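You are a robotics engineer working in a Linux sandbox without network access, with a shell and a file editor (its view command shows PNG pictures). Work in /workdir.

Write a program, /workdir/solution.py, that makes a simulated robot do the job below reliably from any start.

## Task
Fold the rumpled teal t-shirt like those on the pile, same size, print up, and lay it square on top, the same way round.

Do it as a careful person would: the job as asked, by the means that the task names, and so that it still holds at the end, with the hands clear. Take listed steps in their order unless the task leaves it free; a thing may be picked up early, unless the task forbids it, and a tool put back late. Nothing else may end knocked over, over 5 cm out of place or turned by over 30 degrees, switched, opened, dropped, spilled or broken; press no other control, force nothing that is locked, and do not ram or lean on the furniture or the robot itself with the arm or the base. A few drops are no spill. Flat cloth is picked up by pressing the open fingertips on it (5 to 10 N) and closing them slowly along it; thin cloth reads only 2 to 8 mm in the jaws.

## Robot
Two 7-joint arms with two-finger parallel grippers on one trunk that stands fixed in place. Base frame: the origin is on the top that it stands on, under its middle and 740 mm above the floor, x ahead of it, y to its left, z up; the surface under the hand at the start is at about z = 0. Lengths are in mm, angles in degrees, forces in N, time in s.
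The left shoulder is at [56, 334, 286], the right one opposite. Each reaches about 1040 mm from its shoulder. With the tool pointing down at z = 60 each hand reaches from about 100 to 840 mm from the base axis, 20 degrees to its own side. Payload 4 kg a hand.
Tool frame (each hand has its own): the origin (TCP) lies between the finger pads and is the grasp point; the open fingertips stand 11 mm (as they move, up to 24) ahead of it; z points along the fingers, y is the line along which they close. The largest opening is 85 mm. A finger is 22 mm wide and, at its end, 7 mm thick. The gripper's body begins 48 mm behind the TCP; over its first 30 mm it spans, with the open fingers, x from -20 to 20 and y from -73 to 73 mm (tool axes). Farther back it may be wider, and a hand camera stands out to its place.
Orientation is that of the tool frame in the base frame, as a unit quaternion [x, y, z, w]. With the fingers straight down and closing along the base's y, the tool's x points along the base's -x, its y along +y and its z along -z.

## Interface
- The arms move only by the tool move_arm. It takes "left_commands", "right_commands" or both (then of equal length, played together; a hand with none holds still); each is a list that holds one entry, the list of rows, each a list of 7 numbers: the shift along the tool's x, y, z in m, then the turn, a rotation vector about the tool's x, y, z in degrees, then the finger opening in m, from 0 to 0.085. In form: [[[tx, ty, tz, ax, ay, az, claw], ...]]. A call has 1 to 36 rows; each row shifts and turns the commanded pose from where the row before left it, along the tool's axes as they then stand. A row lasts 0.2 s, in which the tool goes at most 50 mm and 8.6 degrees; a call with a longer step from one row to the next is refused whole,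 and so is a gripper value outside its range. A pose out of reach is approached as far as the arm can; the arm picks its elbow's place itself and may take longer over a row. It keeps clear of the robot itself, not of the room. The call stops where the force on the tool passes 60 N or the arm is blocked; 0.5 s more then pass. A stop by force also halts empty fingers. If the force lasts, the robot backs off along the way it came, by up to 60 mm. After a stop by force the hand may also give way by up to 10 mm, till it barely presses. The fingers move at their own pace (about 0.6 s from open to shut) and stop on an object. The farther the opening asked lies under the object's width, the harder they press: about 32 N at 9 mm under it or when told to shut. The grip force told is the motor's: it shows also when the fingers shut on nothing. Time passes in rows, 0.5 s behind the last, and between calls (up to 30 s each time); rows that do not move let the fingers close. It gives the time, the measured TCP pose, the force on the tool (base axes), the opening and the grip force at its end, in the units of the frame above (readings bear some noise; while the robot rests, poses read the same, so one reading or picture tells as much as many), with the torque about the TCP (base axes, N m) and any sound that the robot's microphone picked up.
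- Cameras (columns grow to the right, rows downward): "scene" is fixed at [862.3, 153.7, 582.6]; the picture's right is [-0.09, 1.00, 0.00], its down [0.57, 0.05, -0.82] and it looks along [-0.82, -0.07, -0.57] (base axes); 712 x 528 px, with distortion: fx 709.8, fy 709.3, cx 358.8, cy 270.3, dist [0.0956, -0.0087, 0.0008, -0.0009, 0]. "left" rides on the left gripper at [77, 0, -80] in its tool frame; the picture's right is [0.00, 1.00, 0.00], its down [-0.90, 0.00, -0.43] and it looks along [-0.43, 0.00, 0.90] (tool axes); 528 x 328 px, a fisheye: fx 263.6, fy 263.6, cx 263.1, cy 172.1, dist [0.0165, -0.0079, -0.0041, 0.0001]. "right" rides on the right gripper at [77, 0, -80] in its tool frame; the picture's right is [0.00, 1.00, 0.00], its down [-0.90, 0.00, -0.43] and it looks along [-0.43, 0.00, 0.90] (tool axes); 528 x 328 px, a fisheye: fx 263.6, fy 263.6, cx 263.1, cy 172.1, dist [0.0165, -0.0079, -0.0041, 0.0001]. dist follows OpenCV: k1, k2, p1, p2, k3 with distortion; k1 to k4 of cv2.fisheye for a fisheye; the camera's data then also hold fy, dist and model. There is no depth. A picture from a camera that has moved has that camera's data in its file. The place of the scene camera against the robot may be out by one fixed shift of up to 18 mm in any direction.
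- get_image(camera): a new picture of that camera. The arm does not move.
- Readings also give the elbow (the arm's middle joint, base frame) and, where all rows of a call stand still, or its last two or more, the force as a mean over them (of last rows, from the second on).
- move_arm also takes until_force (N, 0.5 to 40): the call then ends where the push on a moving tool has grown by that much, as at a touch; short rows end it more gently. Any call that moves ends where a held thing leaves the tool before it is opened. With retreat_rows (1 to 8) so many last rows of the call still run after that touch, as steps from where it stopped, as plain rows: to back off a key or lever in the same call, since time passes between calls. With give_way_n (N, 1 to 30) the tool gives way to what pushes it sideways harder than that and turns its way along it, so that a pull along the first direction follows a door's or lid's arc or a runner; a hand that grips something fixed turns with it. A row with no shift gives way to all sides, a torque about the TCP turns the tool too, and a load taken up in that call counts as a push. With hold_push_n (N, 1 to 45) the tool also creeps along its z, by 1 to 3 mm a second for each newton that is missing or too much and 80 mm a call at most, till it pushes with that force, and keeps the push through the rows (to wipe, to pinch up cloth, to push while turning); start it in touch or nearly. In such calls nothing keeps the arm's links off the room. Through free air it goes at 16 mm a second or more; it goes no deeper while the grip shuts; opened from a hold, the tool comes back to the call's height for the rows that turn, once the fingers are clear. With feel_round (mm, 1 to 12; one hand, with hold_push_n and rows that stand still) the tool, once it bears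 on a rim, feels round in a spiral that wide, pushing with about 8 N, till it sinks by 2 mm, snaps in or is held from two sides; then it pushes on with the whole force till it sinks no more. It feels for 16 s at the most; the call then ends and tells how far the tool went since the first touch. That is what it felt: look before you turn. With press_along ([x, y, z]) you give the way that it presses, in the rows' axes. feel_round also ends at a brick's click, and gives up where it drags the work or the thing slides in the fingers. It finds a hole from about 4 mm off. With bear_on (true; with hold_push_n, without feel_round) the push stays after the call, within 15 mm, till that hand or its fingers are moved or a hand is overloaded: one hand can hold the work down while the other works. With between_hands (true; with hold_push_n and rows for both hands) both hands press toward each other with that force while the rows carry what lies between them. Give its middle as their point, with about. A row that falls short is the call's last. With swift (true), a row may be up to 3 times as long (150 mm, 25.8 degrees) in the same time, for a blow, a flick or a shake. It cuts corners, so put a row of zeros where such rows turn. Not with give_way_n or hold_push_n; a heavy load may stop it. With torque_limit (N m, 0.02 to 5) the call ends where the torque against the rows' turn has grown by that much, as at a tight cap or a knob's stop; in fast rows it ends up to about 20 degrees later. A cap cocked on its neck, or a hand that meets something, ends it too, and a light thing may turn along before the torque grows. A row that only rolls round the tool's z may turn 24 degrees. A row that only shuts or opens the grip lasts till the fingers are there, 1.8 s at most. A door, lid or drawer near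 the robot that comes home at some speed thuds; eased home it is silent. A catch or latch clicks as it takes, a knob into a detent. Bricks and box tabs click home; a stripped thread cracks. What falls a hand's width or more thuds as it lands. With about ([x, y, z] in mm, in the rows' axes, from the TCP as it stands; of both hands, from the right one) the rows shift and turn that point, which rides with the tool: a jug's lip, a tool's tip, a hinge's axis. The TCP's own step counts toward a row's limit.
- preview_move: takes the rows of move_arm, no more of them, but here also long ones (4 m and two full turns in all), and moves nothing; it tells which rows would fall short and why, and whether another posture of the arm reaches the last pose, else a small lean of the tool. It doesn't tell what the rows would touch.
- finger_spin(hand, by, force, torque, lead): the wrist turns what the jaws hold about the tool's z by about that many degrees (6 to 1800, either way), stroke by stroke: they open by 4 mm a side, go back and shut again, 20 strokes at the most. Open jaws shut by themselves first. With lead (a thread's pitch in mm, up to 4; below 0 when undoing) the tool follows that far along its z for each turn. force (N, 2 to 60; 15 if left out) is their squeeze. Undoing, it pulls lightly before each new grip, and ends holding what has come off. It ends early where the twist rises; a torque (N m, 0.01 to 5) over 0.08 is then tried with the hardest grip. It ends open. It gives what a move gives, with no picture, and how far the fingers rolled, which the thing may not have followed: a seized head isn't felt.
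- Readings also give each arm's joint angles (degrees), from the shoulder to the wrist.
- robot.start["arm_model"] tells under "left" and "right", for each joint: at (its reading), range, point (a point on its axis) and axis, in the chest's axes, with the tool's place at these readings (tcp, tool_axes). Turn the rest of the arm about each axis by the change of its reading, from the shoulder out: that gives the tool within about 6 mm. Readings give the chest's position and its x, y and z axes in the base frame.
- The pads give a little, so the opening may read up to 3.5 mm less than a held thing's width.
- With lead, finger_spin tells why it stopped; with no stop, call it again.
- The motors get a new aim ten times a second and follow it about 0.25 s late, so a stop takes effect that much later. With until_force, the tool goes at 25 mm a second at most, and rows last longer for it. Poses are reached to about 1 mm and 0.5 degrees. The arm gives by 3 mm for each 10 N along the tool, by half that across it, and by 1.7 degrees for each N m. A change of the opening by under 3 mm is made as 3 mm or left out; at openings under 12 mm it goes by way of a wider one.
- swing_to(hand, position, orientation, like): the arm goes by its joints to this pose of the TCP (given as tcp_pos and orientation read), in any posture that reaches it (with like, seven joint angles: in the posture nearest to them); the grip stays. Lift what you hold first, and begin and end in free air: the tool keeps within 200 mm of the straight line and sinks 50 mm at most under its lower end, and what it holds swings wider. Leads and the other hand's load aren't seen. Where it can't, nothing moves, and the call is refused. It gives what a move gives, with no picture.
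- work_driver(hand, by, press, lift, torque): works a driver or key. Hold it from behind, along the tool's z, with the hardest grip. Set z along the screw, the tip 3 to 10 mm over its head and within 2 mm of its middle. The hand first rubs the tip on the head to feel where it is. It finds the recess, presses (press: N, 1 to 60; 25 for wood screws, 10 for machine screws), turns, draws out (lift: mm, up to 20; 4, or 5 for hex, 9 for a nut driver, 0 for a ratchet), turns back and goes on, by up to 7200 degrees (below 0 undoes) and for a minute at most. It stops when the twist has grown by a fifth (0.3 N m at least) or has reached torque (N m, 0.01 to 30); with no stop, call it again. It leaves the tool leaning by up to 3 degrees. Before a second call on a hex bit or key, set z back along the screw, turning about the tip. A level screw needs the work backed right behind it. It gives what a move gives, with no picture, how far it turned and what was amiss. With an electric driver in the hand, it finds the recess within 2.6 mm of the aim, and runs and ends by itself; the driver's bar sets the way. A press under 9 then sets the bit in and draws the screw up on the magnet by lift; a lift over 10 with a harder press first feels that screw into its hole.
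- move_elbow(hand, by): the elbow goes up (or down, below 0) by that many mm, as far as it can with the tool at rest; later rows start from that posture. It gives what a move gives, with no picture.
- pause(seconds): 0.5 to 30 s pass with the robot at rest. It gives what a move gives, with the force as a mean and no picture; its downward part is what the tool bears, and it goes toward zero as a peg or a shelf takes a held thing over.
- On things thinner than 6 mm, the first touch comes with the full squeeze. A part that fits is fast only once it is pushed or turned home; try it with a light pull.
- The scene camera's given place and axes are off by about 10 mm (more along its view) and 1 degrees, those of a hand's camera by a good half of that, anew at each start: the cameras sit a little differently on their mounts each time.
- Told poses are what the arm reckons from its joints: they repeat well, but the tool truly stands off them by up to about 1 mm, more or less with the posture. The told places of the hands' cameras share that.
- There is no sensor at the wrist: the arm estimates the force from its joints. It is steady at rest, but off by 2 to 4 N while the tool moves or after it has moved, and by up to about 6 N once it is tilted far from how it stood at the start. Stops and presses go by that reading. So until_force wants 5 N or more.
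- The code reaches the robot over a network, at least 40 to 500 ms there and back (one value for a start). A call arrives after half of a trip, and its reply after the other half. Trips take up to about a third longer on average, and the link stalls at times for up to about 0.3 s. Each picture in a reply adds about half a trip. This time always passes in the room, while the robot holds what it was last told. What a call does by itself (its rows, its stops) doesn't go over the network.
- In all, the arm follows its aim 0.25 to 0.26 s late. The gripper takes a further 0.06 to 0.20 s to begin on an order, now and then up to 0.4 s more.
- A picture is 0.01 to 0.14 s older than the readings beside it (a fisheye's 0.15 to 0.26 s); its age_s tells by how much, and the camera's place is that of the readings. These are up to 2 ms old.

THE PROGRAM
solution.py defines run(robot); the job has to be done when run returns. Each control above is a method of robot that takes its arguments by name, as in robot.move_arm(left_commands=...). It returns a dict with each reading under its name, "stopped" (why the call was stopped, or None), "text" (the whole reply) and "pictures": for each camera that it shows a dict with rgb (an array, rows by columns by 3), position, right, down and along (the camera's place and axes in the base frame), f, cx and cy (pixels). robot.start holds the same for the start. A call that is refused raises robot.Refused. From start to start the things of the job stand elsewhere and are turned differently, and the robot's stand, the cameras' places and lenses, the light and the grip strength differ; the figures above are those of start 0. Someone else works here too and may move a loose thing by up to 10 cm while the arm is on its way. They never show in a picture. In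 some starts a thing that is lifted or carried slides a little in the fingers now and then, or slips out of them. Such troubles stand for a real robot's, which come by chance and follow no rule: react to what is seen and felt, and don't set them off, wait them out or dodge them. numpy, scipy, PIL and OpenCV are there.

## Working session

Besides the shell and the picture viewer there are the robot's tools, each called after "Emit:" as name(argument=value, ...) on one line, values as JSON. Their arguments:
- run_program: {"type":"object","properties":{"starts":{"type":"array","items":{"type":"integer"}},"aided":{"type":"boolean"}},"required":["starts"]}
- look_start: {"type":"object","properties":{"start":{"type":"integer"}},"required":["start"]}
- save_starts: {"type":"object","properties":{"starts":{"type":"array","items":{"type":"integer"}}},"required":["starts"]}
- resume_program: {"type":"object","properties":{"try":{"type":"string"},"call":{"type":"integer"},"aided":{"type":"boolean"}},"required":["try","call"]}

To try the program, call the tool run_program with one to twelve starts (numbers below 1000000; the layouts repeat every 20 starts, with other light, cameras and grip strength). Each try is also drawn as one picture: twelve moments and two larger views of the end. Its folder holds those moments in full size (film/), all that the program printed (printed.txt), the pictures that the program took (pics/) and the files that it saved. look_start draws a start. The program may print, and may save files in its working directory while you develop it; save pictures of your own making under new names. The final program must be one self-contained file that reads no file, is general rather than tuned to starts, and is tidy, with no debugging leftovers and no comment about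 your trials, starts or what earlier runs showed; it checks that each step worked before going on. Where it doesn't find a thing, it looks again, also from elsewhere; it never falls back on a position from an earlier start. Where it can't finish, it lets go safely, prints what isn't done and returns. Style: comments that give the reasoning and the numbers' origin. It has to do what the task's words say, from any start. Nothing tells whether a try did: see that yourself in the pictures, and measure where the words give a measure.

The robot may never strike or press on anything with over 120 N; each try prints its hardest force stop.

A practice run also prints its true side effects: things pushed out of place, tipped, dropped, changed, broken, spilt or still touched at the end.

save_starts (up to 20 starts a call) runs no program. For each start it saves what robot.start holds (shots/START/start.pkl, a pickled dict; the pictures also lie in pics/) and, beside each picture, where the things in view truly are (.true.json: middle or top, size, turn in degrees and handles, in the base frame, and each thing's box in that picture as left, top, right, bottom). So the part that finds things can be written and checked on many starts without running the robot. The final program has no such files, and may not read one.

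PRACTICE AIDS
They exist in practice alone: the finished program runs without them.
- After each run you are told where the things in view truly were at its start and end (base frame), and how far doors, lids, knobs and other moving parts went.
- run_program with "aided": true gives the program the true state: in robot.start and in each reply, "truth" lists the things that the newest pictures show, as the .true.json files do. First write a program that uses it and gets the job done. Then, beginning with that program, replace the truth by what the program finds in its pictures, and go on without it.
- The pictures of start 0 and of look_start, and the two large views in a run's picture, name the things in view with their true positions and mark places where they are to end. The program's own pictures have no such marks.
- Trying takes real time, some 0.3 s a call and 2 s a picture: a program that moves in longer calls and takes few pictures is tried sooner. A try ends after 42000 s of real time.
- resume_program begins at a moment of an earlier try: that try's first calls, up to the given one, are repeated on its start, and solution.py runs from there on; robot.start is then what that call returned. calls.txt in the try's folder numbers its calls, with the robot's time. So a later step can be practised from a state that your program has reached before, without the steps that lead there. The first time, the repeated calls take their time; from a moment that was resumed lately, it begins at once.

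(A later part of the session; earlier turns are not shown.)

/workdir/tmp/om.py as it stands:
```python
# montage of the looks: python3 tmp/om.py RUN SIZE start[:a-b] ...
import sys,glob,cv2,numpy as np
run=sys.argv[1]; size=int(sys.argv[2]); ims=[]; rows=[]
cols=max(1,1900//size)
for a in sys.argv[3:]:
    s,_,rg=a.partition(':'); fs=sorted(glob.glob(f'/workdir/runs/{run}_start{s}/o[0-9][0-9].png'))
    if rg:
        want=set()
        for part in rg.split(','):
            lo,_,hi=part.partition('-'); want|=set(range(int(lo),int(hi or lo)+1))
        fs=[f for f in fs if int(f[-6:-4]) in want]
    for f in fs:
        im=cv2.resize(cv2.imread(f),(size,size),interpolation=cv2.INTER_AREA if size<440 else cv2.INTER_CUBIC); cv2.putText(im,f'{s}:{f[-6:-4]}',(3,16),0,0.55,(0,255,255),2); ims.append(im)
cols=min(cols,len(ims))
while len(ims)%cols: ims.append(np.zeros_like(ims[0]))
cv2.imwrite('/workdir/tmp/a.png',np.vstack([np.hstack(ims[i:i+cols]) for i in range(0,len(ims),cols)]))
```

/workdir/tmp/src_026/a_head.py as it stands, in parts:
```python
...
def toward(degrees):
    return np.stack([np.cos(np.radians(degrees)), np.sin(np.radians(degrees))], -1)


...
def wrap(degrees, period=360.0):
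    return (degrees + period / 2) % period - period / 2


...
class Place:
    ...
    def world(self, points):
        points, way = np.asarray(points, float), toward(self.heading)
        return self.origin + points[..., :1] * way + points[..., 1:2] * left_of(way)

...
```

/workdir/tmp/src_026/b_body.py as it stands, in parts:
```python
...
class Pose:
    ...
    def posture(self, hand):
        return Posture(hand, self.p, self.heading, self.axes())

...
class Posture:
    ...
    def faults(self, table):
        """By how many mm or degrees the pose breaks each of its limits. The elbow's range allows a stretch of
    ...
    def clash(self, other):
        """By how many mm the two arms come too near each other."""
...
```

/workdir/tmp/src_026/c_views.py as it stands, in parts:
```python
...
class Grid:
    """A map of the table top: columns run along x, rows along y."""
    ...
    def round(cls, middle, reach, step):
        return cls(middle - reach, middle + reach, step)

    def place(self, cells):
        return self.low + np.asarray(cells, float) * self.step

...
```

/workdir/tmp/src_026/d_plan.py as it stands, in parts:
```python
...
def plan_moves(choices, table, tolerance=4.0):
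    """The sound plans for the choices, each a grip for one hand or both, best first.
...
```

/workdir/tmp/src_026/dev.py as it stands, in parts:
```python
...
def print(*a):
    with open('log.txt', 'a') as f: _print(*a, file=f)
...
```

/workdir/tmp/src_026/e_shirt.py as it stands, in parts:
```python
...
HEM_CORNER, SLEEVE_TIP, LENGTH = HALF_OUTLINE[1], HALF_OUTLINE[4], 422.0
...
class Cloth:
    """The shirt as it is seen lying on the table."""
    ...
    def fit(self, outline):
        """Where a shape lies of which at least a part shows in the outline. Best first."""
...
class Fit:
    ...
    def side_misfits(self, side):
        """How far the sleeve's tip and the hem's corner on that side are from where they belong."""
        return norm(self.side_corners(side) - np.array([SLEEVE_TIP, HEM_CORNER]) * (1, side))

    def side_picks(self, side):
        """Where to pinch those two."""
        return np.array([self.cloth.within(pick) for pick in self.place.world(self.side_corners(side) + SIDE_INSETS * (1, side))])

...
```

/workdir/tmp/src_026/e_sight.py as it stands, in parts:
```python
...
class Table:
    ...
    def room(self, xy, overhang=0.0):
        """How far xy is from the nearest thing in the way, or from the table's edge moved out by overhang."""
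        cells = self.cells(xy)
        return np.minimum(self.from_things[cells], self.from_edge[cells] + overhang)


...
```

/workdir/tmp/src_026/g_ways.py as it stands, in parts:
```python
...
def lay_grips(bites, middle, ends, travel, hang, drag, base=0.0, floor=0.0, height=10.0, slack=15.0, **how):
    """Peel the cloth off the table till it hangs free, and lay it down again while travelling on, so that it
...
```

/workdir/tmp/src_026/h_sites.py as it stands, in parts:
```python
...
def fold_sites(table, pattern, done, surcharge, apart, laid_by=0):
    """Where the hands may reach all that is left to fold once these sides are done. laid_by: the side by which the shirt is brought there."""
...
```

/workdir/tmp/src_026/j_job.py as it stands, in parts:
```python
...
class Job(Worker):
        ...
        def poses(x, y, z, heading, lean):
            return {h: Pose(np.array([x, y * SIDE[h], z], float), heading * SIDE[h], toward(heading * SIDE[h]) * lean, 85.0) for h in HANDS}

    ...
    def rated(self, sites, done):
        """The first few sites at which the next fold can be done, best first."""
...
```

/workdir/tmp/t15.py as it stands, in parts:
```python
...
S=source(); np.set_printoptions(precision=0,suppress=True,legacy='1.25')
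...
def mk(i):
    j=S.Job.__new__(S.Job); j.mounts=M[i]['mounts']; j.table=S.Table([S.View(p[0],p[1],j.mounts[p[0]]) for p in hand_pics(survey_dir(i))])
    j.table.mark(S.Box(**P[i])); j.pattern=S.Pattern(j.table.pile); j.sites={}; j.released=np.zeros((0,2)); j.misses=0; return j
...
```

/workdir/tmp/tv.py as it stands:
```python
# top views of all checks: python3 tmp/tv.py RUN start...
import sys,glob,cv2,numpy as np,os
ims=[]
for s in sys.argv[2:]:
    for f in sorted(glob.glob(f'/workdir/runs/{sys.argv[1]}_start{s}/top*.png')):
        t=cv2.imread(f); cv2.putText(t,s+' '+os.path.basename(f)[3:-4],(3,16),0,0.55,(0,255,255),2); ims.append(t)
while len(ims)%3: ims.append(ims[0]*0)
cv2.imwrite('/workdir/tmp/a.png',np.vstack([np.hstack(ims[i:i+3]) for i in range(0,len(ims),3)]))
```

View /workdir/tmp/a.png

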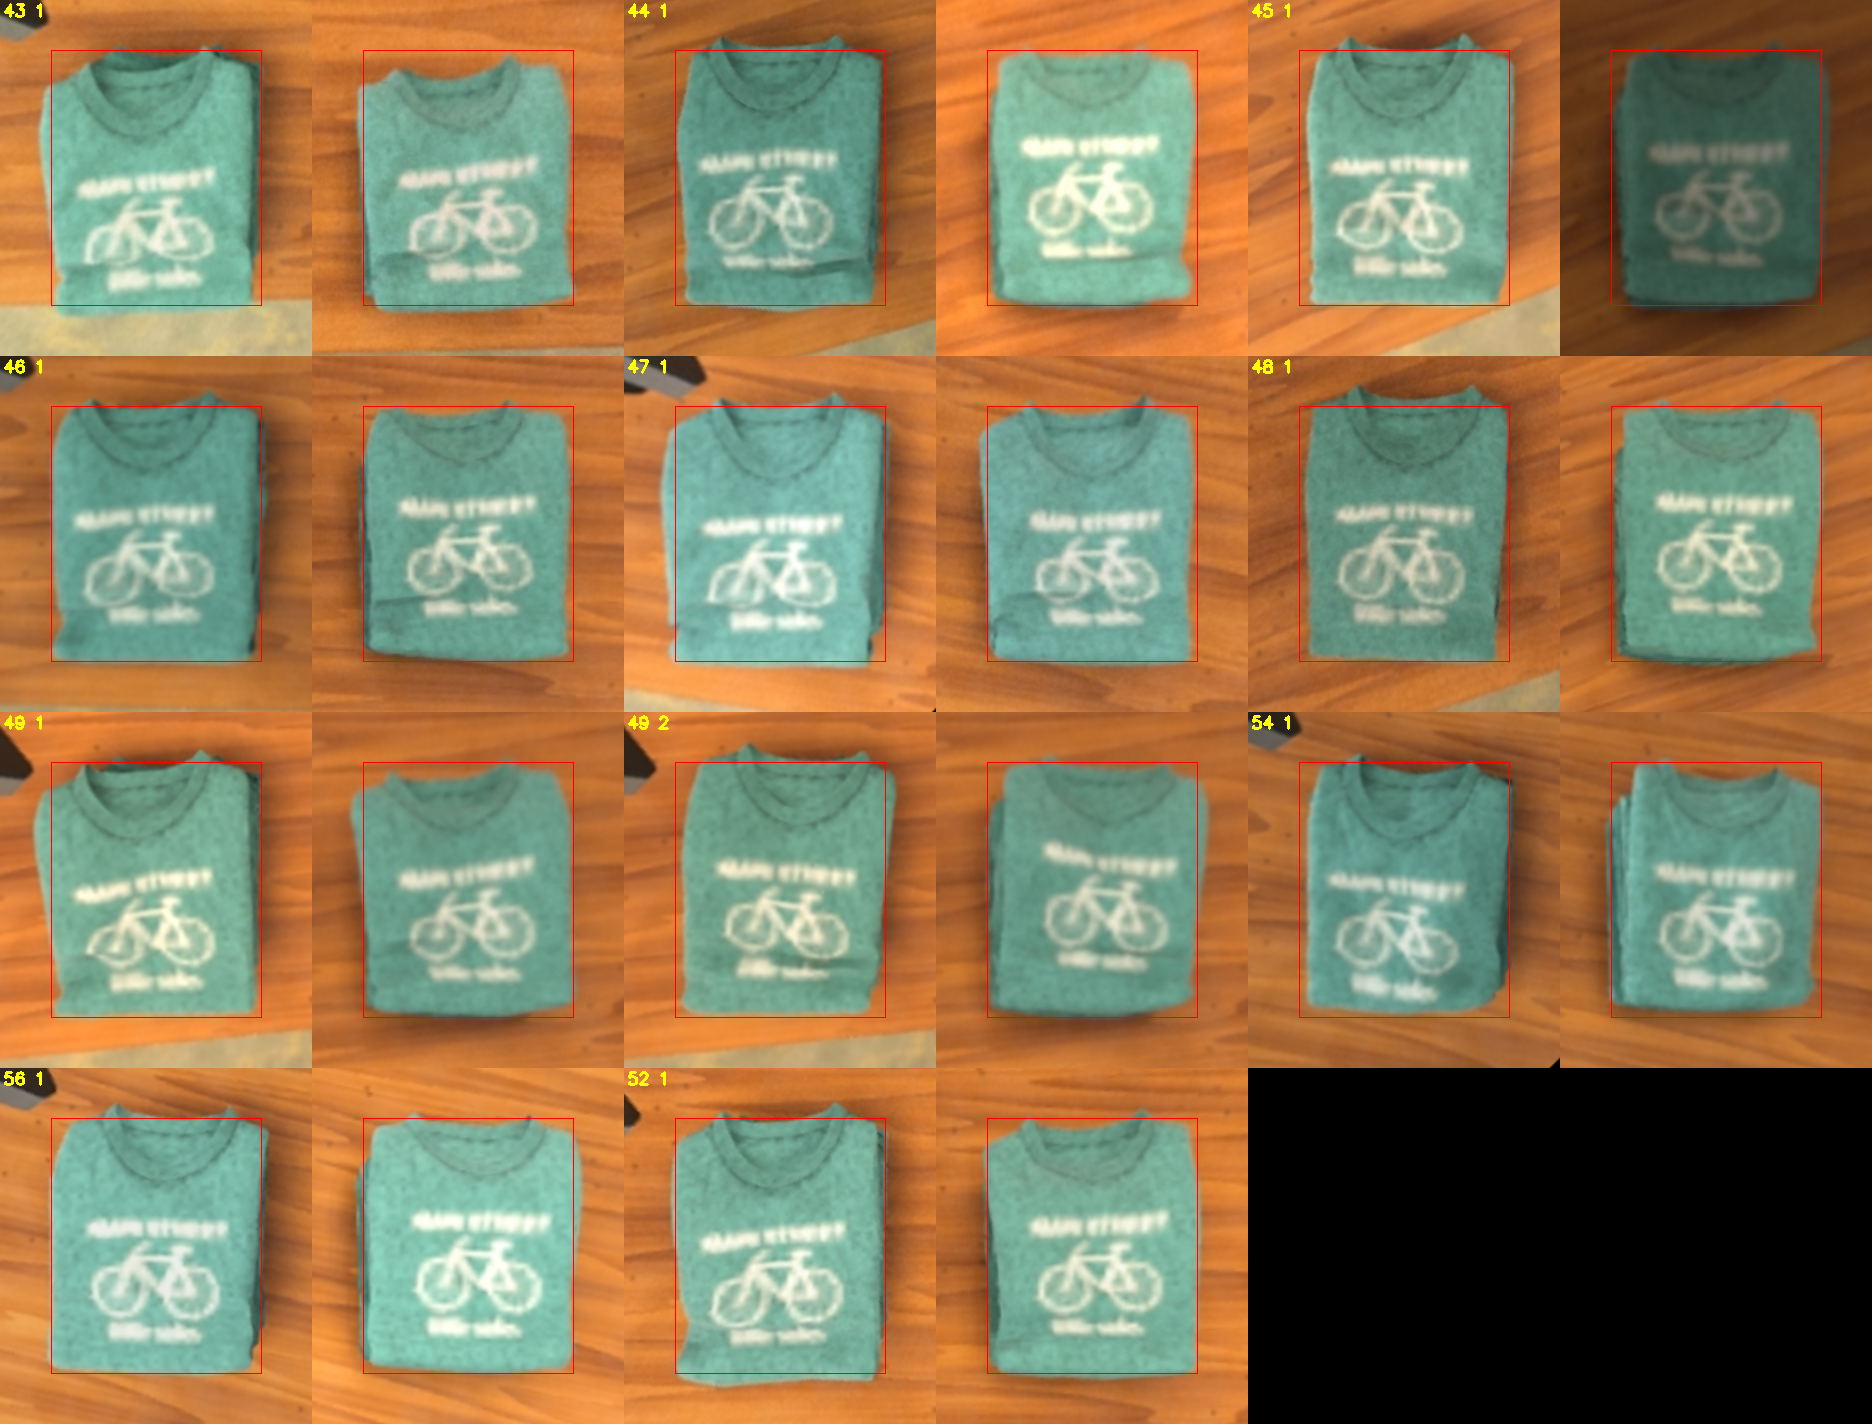

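```bash
cd /workdir; export OMP_NUM_THREADS=1; python3 tmp/tv.py 026 62; cp tmp/a.png tmp/b.png; python3 tmp/om.py 026 230 55; grep -E '^(HANDLE|SURVEY)' runs/026_start55/log.txt | cut -c1-200 | head -50
```

```text
SURVEY Box(origin=array([272.4, 184.9]), heading=147.80426788330078, length=223.2174072265625, width=185.32498168945312, top=56.0) [161.9 -55.8] {'left': array([ 0.6,  1. ,  2.8, -0.2, -0.5,  0.5]), '
HANDLE draw_out call 40 0.6 0.1 {'left': ([108.0, -150.0], [348.0, 592.0, 10.0])}
HANDLE spread call 58 4.2 0.1 {'right': ([513.0, 207.0], [552.0, 117.0, 10.0]), 'left': ([347.0, 591.0], [272.0, 427.0, 10.0])}
HANDLE draw_out call 76 0.5 0.0 {'left': ([659.0, 353.0], [348.0, 592.0, 10.0])}
HANDLE spread call 94 4.6 0.1 {'right': ([483.0, 143.0], [563.0, 105.0, 10.0]), 'left': ([345.0, 593.0], [261.0, 439.0, 10.0])}
HANDLE draw_out call 112 0.5 0.1 {'left': ([661.0, 383.0], [348.0, 592.0, 10.0])}
HANDLE spread call 130 4.2 0.1 {'right': ([469.0, 169.0], [552.0, 116.0, 10.0]), 'left': ([345.0, 569.0], [272.0, 428.0, 10.0])}
HANDLE draw_out call 148 0.5 0.0 {'left': ([651.0, 375.0], [348.0, 592.0, 10.0])}
HANDLE spread call 166 4.8 0.1 {'right': ([523.0, 203.0], [550.0, 118.0, 10.0]), 'left': ([355.0, 581.0], [274.0, 426.0, 10.0])}
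HANDLE lay_flat call 184 19.0 1.2 {'left': ([581.0, 455.0], [191.0, 329.0, 10.0]), 'right': ([283.0, 421.0], [419.0, 123.0, 10.0])}
HANDLE draw_out call 202 0.8 0.1 {'left': ([608.0, 447.0], [348.0, 592.0, 10.0])}
HANDLE spread call 220 4.2 0.1 {'right': ([485.0, 143.0], [563.0, 105.0, 10.0]), 'left': ([347.0, 585.0], [261.0, 439.0, 10.0])}
HANDLE draw_out call 238 0.5 0.0 {'left': ([443.0, 515.0], [348.0, 592.0, 10.0])}
HANDLE spread call 256 5.0 0.1 {'right': ([579.0, 219.0], [553.0, 116.0, 10.0]), 'left': ([349.0, 571.0], [271.0, 428.0, 10.0])}
HANDLE draw_out call 274 0.4 0.1 {'left': ([555.0, 429.0], [348.0, 592.0, 10.0])}
HANDLE spread call 292 4.2 0.1 {'right': ([515.0, 173.0], [558.0, 109.0, 10.0]), 'left': ([351.0, 579.0], [266.0, 435.0, 10.0])}
HANDLE draw_out call 310 1.2 0.2 {'left': ([265.0, 427.0], [348.0, 592.0, 10.0])}
HANDLE spread call 328 4.1 0.2 {'right': ([555.0, 177.0], [563.0, 105.0, 10.0]), 'left': ([349.0, 581.0], [261.0, 439.0, 10.0])}
HANDLE spread call 344 4.2 0.3 {'right': ([541.0, 185.0], [554.0, 114.0, 10.0]), 'left': ([359.0, 569.0], [270.0, 430.0, 10.0])}
HANDLE draw_out call 362 0.5 0.1 {'left': ([521.0, 495.0], [348.0, 592.0, 10.0])}
HANDLE draw_out call 378 0.5 0.1 {'left': ([425.0, 487.0], [348.0, 592.0, 10.0])}
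HANDLE spread call 396 4.2 0.3 {'right': ([541.0, 223.0], [548.0, 121.0, 10.0]), 'left': ([351.0, 581.0], [276.0, 423.0, 10.0])}
HANDLE draw_out call 414 0.4 0.0 {'left': ([553.0, 461.0], [348.0, 592.0, 10.0])}
HANDLE spread call 432 4.2 0.2 {'right': ([591.0, 197.0], [563.0, 105.0, 10.0]), 'left': ([355.0, 581.0], [261.0, 439.0, 10.0])}
HANDLE draw_out call 450 0.4 0.1 {'left': ([657.0, 357.0], [348.0, 592.0, 10.0])}
HANDLE spread call 468 4.2 0.1 {'right': ([527.0, 175.0], [563.0, 105.0, 10.0]), 'left': ([367.0, 599.0], [261.0, 439.0, 10.0])}
HANDLE draw_out call 486 0.5 0.1 {'left': ([501.0, 511.0], [348.0, 592.0, 10.0])}
HANDLE spread call 504 5.5 0.5 {'right': ([439.0, 177.0], [551.0, 118.0, 10.0]), 'left': ([351.0, 583.0], [273.0, 426.0, 10.0])}
HANDLE draw_out call 522 0.5 0.0 {'left': ([663.0, 325.0], [348.0, 592.0, 10.0])}
HANDLE spread call 540 4.2 0.1 {'right': ([569.0, 185.0], [563.0, 105.0, 10.0]), 'left': ([349.0, 589.0], [261.0, 439.0, 10.0])}
HANDLE draw_out call 558 0.5 0.1 {'left': ([659.0, 377.0], [348.0, 592.0, 10.0])}
HANDLE draw_out call 574 0.5 0.1 {'left': ([653.0, 375.0], [348.0, 592.0, 10.0])}
HANDLE spread call 592 4.4 0.2 {'right': ([447.0, 189.0], [551.0, 118.0, 10.0]), 'left': ([347.0, 591.0], [273.0, 426.0, 10.0])}
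HANDLE draw_out call 610 1.4 0.2 {'left': ([661.0, 363.0], [348.0, 592.0, 10.0])}
HANDLE spread call 628 4.1 0.1 {'right': ([521.0, 187.0], [558.0, 110.0, 10.0]), 'left': ([349.0, 589.0], [266.0, 434.0, 10.0])}
HANDLE lay_flat call 646 6.4 0.4 {'right': ([679.0, 195.0], [552.0, 85.0, 10.0]), 'left': ([533.0, 495.0], [733.0, 333.0, 10.0])}
HANDLE stroke call 664 3.6 0.1 {'right': ([681.0, 300.0], [702.0, 261.0, 0.0]), 'left': ([580.0, 496.0], [580.0, 496.0, -3.0])}
HANDLE stroke call 681 3.7 0.3 {'right': ([442.0, 178.0], [414.0, 142.0, 0.0]), 'left': ([576.0, 352.0], [576.0, 352.0, -3.0])}
HANDLE stroke call 698 1.4 0.1 {'left': ([682.0, 430.0], [726.0, 439.0, 0.0]), 'right': ([467.0, 385.0], [467.0, 385.0, -3.0])}
HANDLE lay_flat call 715 4.5 0.3 {'right': ([543.0, 102.0], [568.0, 69.0, 10.0]), 'left': ([745.0, 328.0], [749.0, 317.0, 10.0])}
HANDLE stroke call 733 3.9 0.2 {'left': ([345.0, 309.0], [301.0, 299.0, 0.0]), 'right': ([560.0, 355.0], [560.0, 355.0, -3.0])}
HANDLE stroke call 750 10.8 1.9 {'right': ([424.0, 174.0], [387.0, 150.0, 0.0]), 'left': ([608.0, 295.0], [608.0, 295.0, -3.0])}
HANDLE lay_flat call 767 4.6 0.3 {'right': ([514.0, 83.0], [552.0, 85.0, 10.0]), 'left': ([732.0, 309.0], [733.0, 333.0, 10.0])}
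```

View /workdir/tmp/a.png

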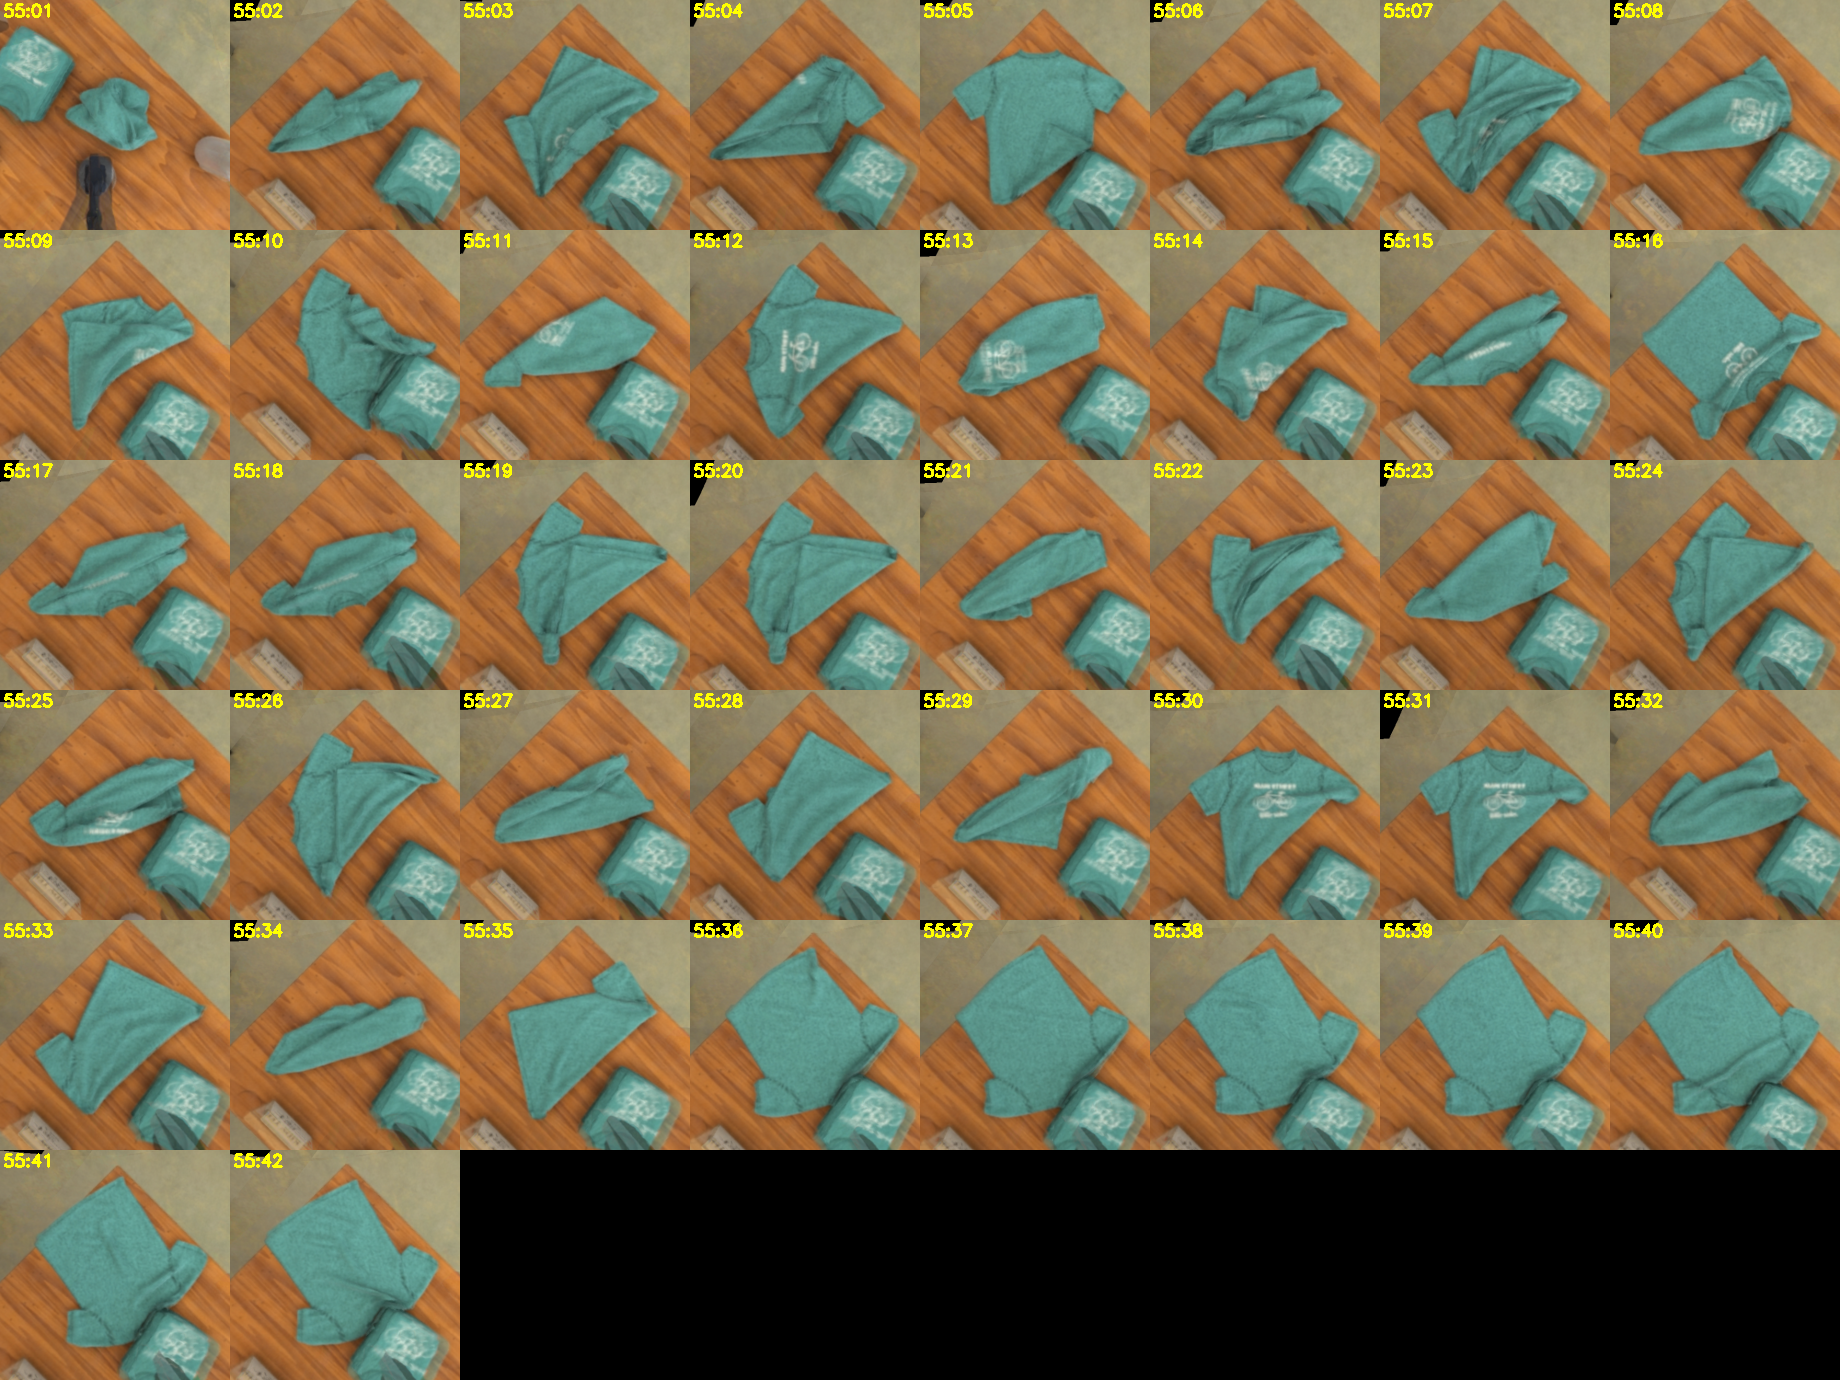

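View /workdir/tmp/b.png

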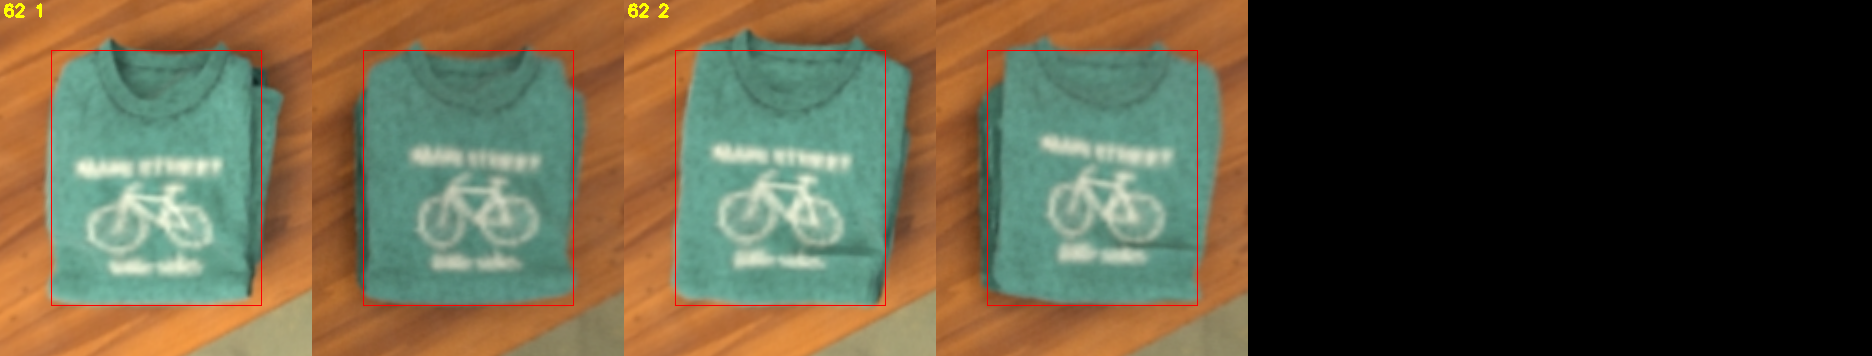

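```bash
cd /workdir; export OMP_NUM_THREADS=1; cat tmp/t15.py; cat tmp/t27.py; cat tmp/t19.py; cat tmp/load.py
```

```text
# tables for all layouts, with sites
import sys; sys.path.insert(0,'/workdir/tmp')
from load import *; import time
from multiprocessing import Pool
S=source(); np.set_printoptions(precision=0,suppress=True,legacy='1.25')
M=pickle.load(open('/workdir/tmp/mounts.pkl','rb')); P=pickle.load(open('/workdir/tmp/piles.pkl','rb'))
def mk(i):
    j=S.Job.__new__(S.Job); j.mounts=M[i]['mounts']; j.table=S.Table([S.View(p[0],p[1],j.mounts[p[0]]) for p in hand_pics(survey_dir(i))])
    j.table.mark(S.Box(**P[i])); j.pattern=S.Pattern(j.table.pile); j.sites={}; j.released=np.zeros((0,2)); j.misses=0; return j
def one(i):
    j=mk(i); T=j.table; g=T.grid; im=np.dstack([(T.room(g.xy)>0)*120]*3).astype(np.uint8); im[T.from_fixtures<0]=(255,0,0); out=f'{i}'; t=time.time()
    for side,col in ((1,(0,255,0)),(-1,(0,128,255))):
        ss=j.rated(S.fold_sites(T,j.pattern,[],lambda p:0.,45.,side),[]); out+=f' | {len(ss)}'
        for c,site in ss[:1]:
            cv2.polylines(im,[g.cell(site.world(S.OUTLINE)).astype(np.int32)],True,col,1); out+=f' {c:.0f} {site.origin} {site.heading:.0f} {j.sites[(*site.origin,site.heading)]:.0f}'
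    c,p=next(S.spreads(T,np.array([0,1.]),np.zeros(2))); cv2.polylines(im,[g.cell(p.world([(0,220),(0,-220),(-290,0)])).astype(np.int32)],True,(255,255,0),1); out+=f' | spread {c:.0f}'
    c,p=next(S.lanes(T,np.array([350,0.]))); cv2.polylines(im,[g.cell(p.world([(-30,15),(0,0),(-480,0)])).astype(np.int32)],False,(255,0,255),1); out+=f' lane {c:.0f} t {time.time()-t:.0f}'
    im=north(im[110:490,160:450]); cv2.putText(im,str(i),(5,35),0,1.0,(0,255,255),2); return im,out
if __name__=='__main__':
    R=Pool(2).map(one,[int(a) for a in sys.argv[1:]] or range(20),1); print('\n'.join(r[1] for r in R)); ims=[r[0] for r in R]
    while len(ims)%5: ims.append(ims[0]*0)
    cv2.imwrite('/workdir/tmp/a.png',np.vstack([np.hstack(ims[r:r+5]) for r in range(0,len(ims),5)]))
import sys; sys.path.insert(0,'/workdir/tmp')
from t15 import *
def one(i):
    j=mk(i); T=j.table; out=''; P=j.pattern
    for side in (1,-1):
        for c,site in j.rated(S.fold_sites(T,P,[],lambda p:0.,45.,side),[])[:3]:
            best=lambda ch:min((p.cost for p in S.plan_moves(ch,T)),default=np.inf)
            out+=f'{i} to{side} c{c:.0f} {site.origin} h{site.heading:.0f} sides {[round(best(P.side_fold(site,s,site.world(P.side_picks(s)))),1) for s in (1,-1)]} hem {best(P.hem_fold(site)):.1f}'
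            for plan in S.plan_moves(P.carry(P.packet(site),T.pile),T)[:1]:
                out+=f' carry {plan.cost:.1f} '+' '.join(h[0]+str([round(float(np.degrees(w[k].axes()[2,0]))) for k in (0,6,12)]) for h,w in plan.ways.items())
            out+='\n'
    return out
print(''.join(Pool(2).map(one,[int(a) for a in sys.argv[1:]],1)))
import sys; sys.path.insert(0,'/workdir/tmp')
from t15 import *
ims=[]
for i in map(int,sys.argv[1:]):
    j=mk(i); T=j.table; g=S.Grid((-500,-650),(900,800),2.0)
    vs=[S.View(p[0],p[1],j.mounts[p[0]]) for p in hand_pics(survey_dir(i))]; st=[]
    for v in vs:
        rgb,sh=v.flatten(g,0.); rgb[~sh]=np.nan; st.append(rgb)
    im=np.nan_to_num(np.nanmedian(st,0))[...,::-1].astype(np.uint8).copy()
    r=T.room(g.xy)>0; im[r&~S.grow(r,-1)]=(255,255,255)
    cv2.polylines(im,[g.cell(T.pile.corners()).astype(np.int32)],True,(0,0,255),1); cv2.arrowedLine(im,tuple(g.cell(T.pile.origin).astype(int).tolist()),tuple(g.cell(T.pile.world((110,0))).astype(int).tolist()),(0,0,255),2)
    for h in S.HANDS:
        for R in (250,800): cv2.circle(im,tuple(g.cell(S.FOOT[h]).astype(int).tolist()),R//2,(255,255,0),1)
    ims.append(north(im)); print(i,T.pile,[p.mean(0) for p in T.pieces])
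cv2.imwrite('/workdir/tmp/a.png',np.hstack(ims))
import glob, json, os, sys, pickle, cv2, numpy as np
def source(*extra):
    ns={'__name__':'sol'}; import types; m=types.ModuleType('sol'); sys.modules['sol']=m
    txt=''.join(open(f).read() for f in sorted(glob.glob('/workdir/src/[a-y]_*.py')))
    exec(compile(txt,'sol_all','exec'),m.__dict__); open('/workdir/tmp/sol_all.py','w').write(txt)
    return m
def pic(f):
    p=json.load(open(f[:-4]+'.json')); p={k:(np.array(v) if isinstance(v,list) else v) for k,v in p.items()}
    p['rgb']=cv2.imread(f)[...,::-1].copy(); return p
def hand_pics(d):
    return [(f.split('_')[-1][:-4],pic(f),f) for f in sorted(glob.glob(d+'/pics/*.png')) if 'scene' not in f and '000_' not in f]
def survey_dir(i): return f'/workdir/runs/{"007" if i<12 else "008"}_start{i}'
def north(im): return np.ascontiguousarray(np.swapaxes(im,0,1)[::-1,::-1])
```

```bash
cd /workdir; export OMP_NUM_THREADS=1; python3 tmp/t19.py 15 2 18 2>/dev/null; python3 tmp/t27.py 15 2
```

```text
15 Box(origin=array([274., 184.]), heading=147.52880477905273, length=221.0, width=185.0, top=58.0) [array([272., 187.]), array([163., -57.])]
2 Box(origin=array([363., 129.]), heading=152.6501235961914, length=221.0, width=185.0, top=56.0) [array([363., 130.]), array([ 376., -255.])]
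18 Box(origin=array([-82., 192.]), heading=-119.05460357666016, length=221.0, width=185.0, top=58.0) [array([-109.,  205.]), array([213.,  67.])]
15 to1 c1472 [412. 448.] h306 sides [inf, 0.9] hem 0.7 carry 0.4 l[-8, -7, -8] r[4, 4, 3]
15 to1 c1541 [332. 272.] h60 sides [2.2, 0.0] hem inf
15 to1 c1796 [380. 480.] h312 sides [inf, 1.6] hem 1.1 carry 0.5 l[-7, -6, -8] r[7, 10, 5]
15 to-1 c1230 [396. 448.] h306 sides [inf, 1.9] hem 0.6 carry 0.4 l[-8, -8, -8] r[3, 3, 3]
15 to-1 c1377 [428. 480.] h300 sides [inf, 3.7] hem 1.7 carry 0.5 l[-7, -7, -8] r[8, 7, 5]
15 to-1 c1767 [444. 432.] h300 sides [inf, 0.8] hem 0.7 carry 0.4 l[-9, -9, -9] r[2, 0, 2]
2 to1 c748 [ 332. -416.] h102 sides [inf, 0.0] hem 7.3 carry 3.0 l[-5, -2, -1] r[-17, -14, -9]
2 to1 c833 [ 284. -400.] h96 sides [inf, 0.1] hem 3.4 carry 3.5 l[-10, -4, -2] r[-23, -18, -12]
2 to1 c861 [ 268. -480.] h90 sides [11.6, 0.0] hem inf
2 to-1 c547 [ 364. -224.] h252 sides [0.5, 1.7] hem 2.6 carry 6.2 r[-4, -1, 2] l[4, 15, 0]
2 to-1 c554 [ 316. -224.] h258 sides [0.1, 0.7] hem 3.1 carry 12.1 r[-14, -11, 2] l[-13, -13, 2]
2 to-1 c558 [ 508. -176.] h180 sides [1.8, 1.0] hem 1.9 carry 3.2 r[-8, -3, 2] l[5, 2, 3]
```

View /workdir/tmp/a.png

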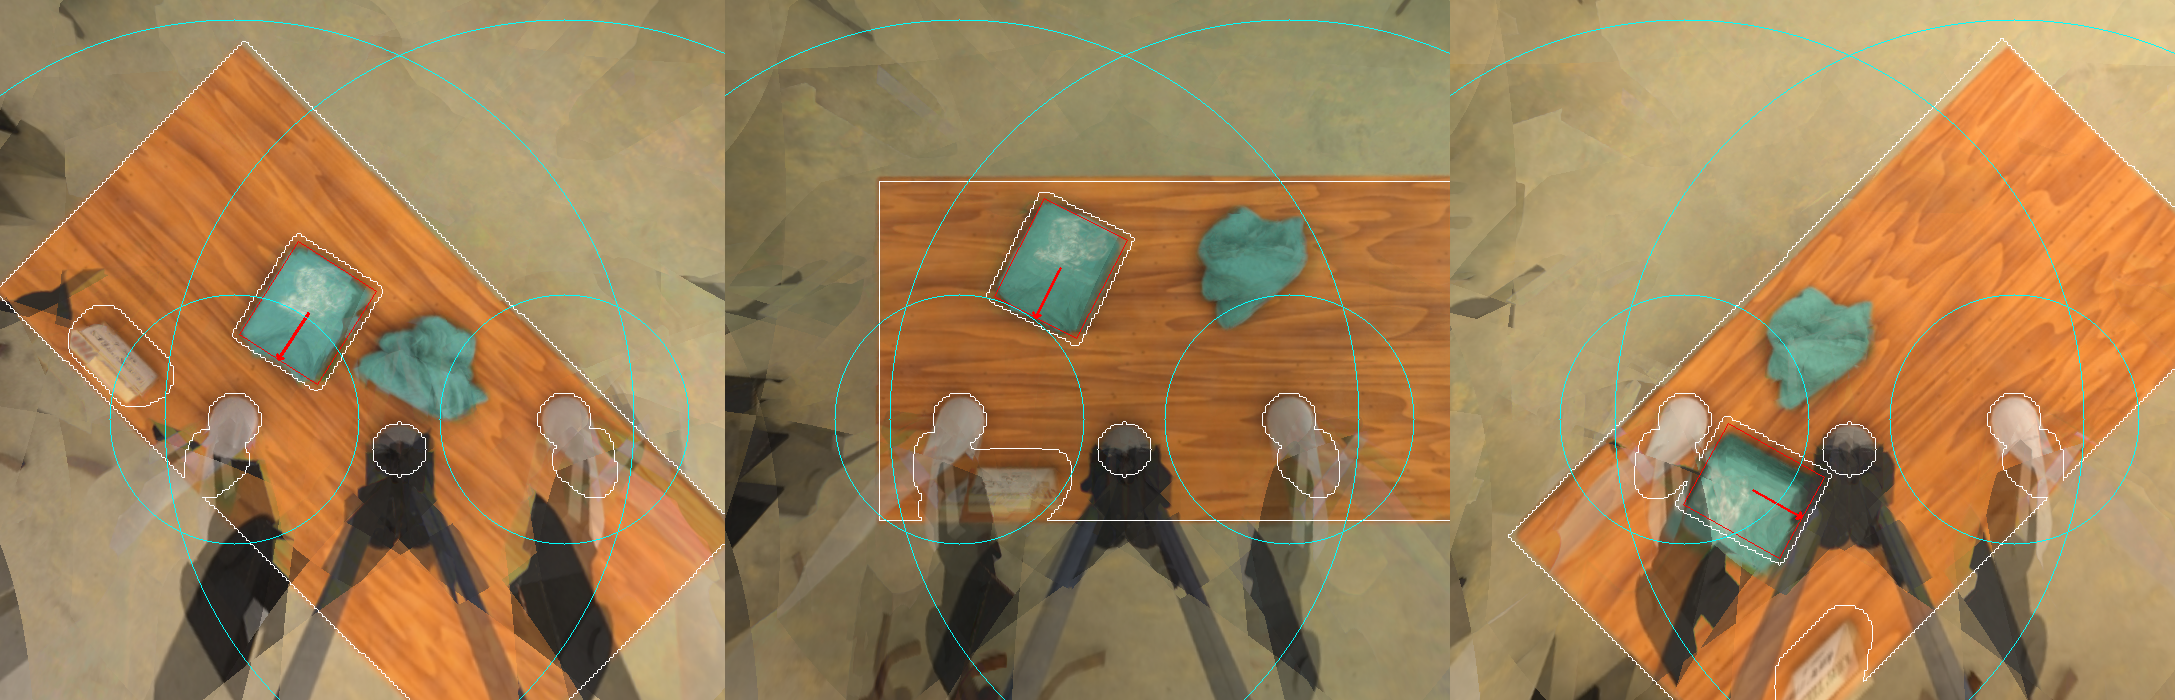

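```bash
cd /workdir; export OMP_NUM_THREADS=1; cat > tmp/t28.py <<'E'
# replay recorded looks: which lays can be planned
import sys; sys.path.insert(0,'/workdir/tmp')
from t15 import *
import types
def cloth(run,k):
    d=pickle.load(open(f'/workdir/runs/{run}/o{k:02d}.pkl','rb')); n=d['shape'][0]*d['shape'][1]
    g=S.Grid(d['low'],d['low']+2*np.array(d['shape'][::-1])-1,2.0); u=lambda a:np.unpackbits(a)[:n].reshape(d['shape'])>0
    return S.Cloth(types.SimpleNamespace(grid=g,ink=u(d['ink']),views=[]),u(d['mask']))
NAMES='near far rad straight bend roll twist hit'.split()
def why(plan):
    o=''
    for h,ps in plan.poses.items():
        f=np.array([p.posture(h).faults(plan.table) for p in ps]); k=np.unravel_index(f.argmax(),f.shape)
        if f.max()>3: o+=f' {h[0]}:{NAMES[k[1]]}@{k[0]}={f.max():.0f}'
    if len(plan.poses)==2:
        c=[a.posture('left').clash(b.posture('right')) for a,b in zip(plan.poses['left'],plan.poses['right'])]
        if max(c)>3: o+=f' clash@{np.argmax(c)}={max(c):.0f}'
    return o
def one(a):
    lay,run,k=a
    j=mk(lay); c=cloth(run,k); fit=c.fit(S.OUTLINE)[0]; up=len(c.ink)*4>500; out=f'{k} fit {fit.score:.0f} up {up}'
    for s in (1,-1):
        m=fit.side_misfits(s)
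        if fit.score<330 or m.max()>52: continue
        bites=[(p,fit.place.heading+90*s) for p in fit.side_picks(s)]
        out+=f'\n  side {s} picks {bites[0][0]} {bites[1][0]} out {S.wrap(bites[0][1]):.0f} room {[round(float(j.table.room(p+40*S.toward(o)))) for p,o in bites]}'
        for to in (1,-1):
            ends=j.pattern.side_picks(to)
            for cst,site in j.rated(S.fold_sites(j.table,j.pattern,[],lambda p:0.,45.,to),[])[:3]:
                ch=S.lay_grips(bites,c.middle,site.world(ends),site.heading+90*to,hang=S.SLEEVE_TIP[1]+abs(ends[:,1].mean())+10,drag=60.,gap=32.,wipe=12.)
                pl=sorted(S.plan_moves(ch,j.table,1e9),key=lambda p:p.fault)
                out+=f'\n    to{to} {site.origin} h{site.heading:.0f} '+(f'fault {pl[0].fault:.0f}'+why(pl[0]) if pl else 'none')
    return out
if __name__=='__main__':
    print('\n'.join(Pool(2).map(one,[(int(sys.argv[1]),sys.argv[2],int(k)) for k in sys.argv[3:]],1)))
E
time python3 tmp/t28.py 15 026_start55 3 5 12 19 28 30 35 39
```

```text
3 fit 595 up True
  side -1 picks [459. 511.] [659. 345.] out 65 room [73, 52]
    to1 [412. 448.] h306 fault 21 r:far@1=10
    to1 [332. 272.] h60 fault 11 r:far@1=5
    to1 [380. 480.] h312 fault 13 r:far@15=13
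    to-1 [396. 448.] h306 fault 30 r:far@8=30
    to-1 [428. 480.] h300 fault 37 r:far@8=37
    to-1 [444. 432.] h300 fault 21 r:far@8=20
5 fit 974 up False
  side 1 picks [561. 559.] [263. 439.] out 93 room [-23, 44]
    to1 [412. 448.] h306 none
    to1 [332. 272.] h60 fault 13 clash@1=6
    to1 [380. 480.] h312 fault 96 l:bend@6=35 r:far@7=68 clash@5=96
    to-1 [396. 448.] h306 fault 86 l:roll@4=29 r:far@8=86 clash@6=57
    to-1 [428. 480.] h300 none
    to-1 [444. 432.] h300 none
12 fit 821 up True
  side -1 picks [717. 399.] [565. 105.] out -7 room [-15, 5]
    to1 [412. 448.] h306 none
    to1 [332. 272.] h60 fault 0
    to1 [380. 480.] h312 fault 13 r:far@15=13
    to-1 [396. 448.] h306 fault 85 l:roll@9=11 r:far@8=85 clash@13=19
    to-1 [428. 480.] h300 none
    to-1 [444. 432.] h300 none
19 fit 621 up False
  side -1 picks [695. 401.] [557. 101.] out -0 room [-4, 11]
    to1 [412. 448.] h306 none
    to1 [332. 272.] h60 fault 0
    to1 [380. 480.] h312 fault 13 r:far@15=13
    to-1 [396. 448.] h306 fault 84 r:far@8=84 clash@16=21
    to-1 [428. 480.] h300 none
    to-1 [444. 432.] h300 none
28 fit 765 up False
  side -1 picks [443. 535.] [665. 313.] out 62 room [67, 69]
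    to1 [412. 448.] h306 none
    to1 [332. 272.] h60 fault 7 r:far@1=3
    to1 [380. 480.] h312 fault 13 r:far@15=13
    to-1 [396. 448.] h306 fault 85 l:far@7=17 r:far@8=85 clash@7=79
    to-1 [428. 480.] h300 none
    to-1 [444. 432.] h300 none
30 fit 730 up True
  side 1 picks [567. 551.] [271. 433.] out 91 room [-20, 56]
    to1 [412. 448.] h306 none
    to1 [332. 272.] h60 fault 11 r:hit@14=11
    to1 [380. 480.] h312 fault 71 l:bend@7=66 r:bend@8=36 clash@7=71
    to-1 [396. 448.] h306 fault 86 l:roll@4=29 r:far@8=86 clash@4=57
    to-1 [428. 480.] h300 none
    to-1 [444. 432.] h300 none
35 fit 633 up False
  side 1 picks [679. 195.] [533. 495.] out 11 room [-1, 37]
    to1 [412. 448.] h306 fault 10 r:far@15=10
    to1 [332. 272.] h60 none
    to1 [380. 480.] h312 fault 28 r:far@15=28
    to-1 [396. 448.] h306 fault 29 r:far@8=29
    to-1 [428. 480.] h300 fault 37 r:far@8=37
    to-1 [444. 432.] h300 fault 20 r:far@8=20
39 fit 966 up False
  side 1 picks [543. 102.] [745. 328.] out -57 room [11, 26]
    to1 [412. 448.] h306 fault 10 r:far@15=10
    to1 [332. 272.] h60 none
    to1 [380. 480.] h312 fault 29 r:far@15=29
    to-1 [396. 448.] h306 fault 30 r:far@8=30
    to-1 [428. 480.] h300 fault 37 r:far@8=37
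    to-1 [444. 432.] h300 fault 20 r:far@8=20
  side -1 picks [311. 458.] [581. 538.] out 123 room [56, -3]
    to1 [412. 448.] h306 fault 10 r:far@15=10
    to1 [332. 272.] h60 fault 34 r:far@1=32
    to1 [380. 480.] h312 fault 31 r:far@15=31 l:bend@8=3
    to-1 [396. 448.] h306 fault 29 r:far@8=29
    to-1 [428. 480.] h300 fault 37 r:far@8=37
    to-1 [444. 432.] h300 fault 20 r:far@8=20
real	5m14.874s
user	9m53.722s
sys	0m0.734s
```

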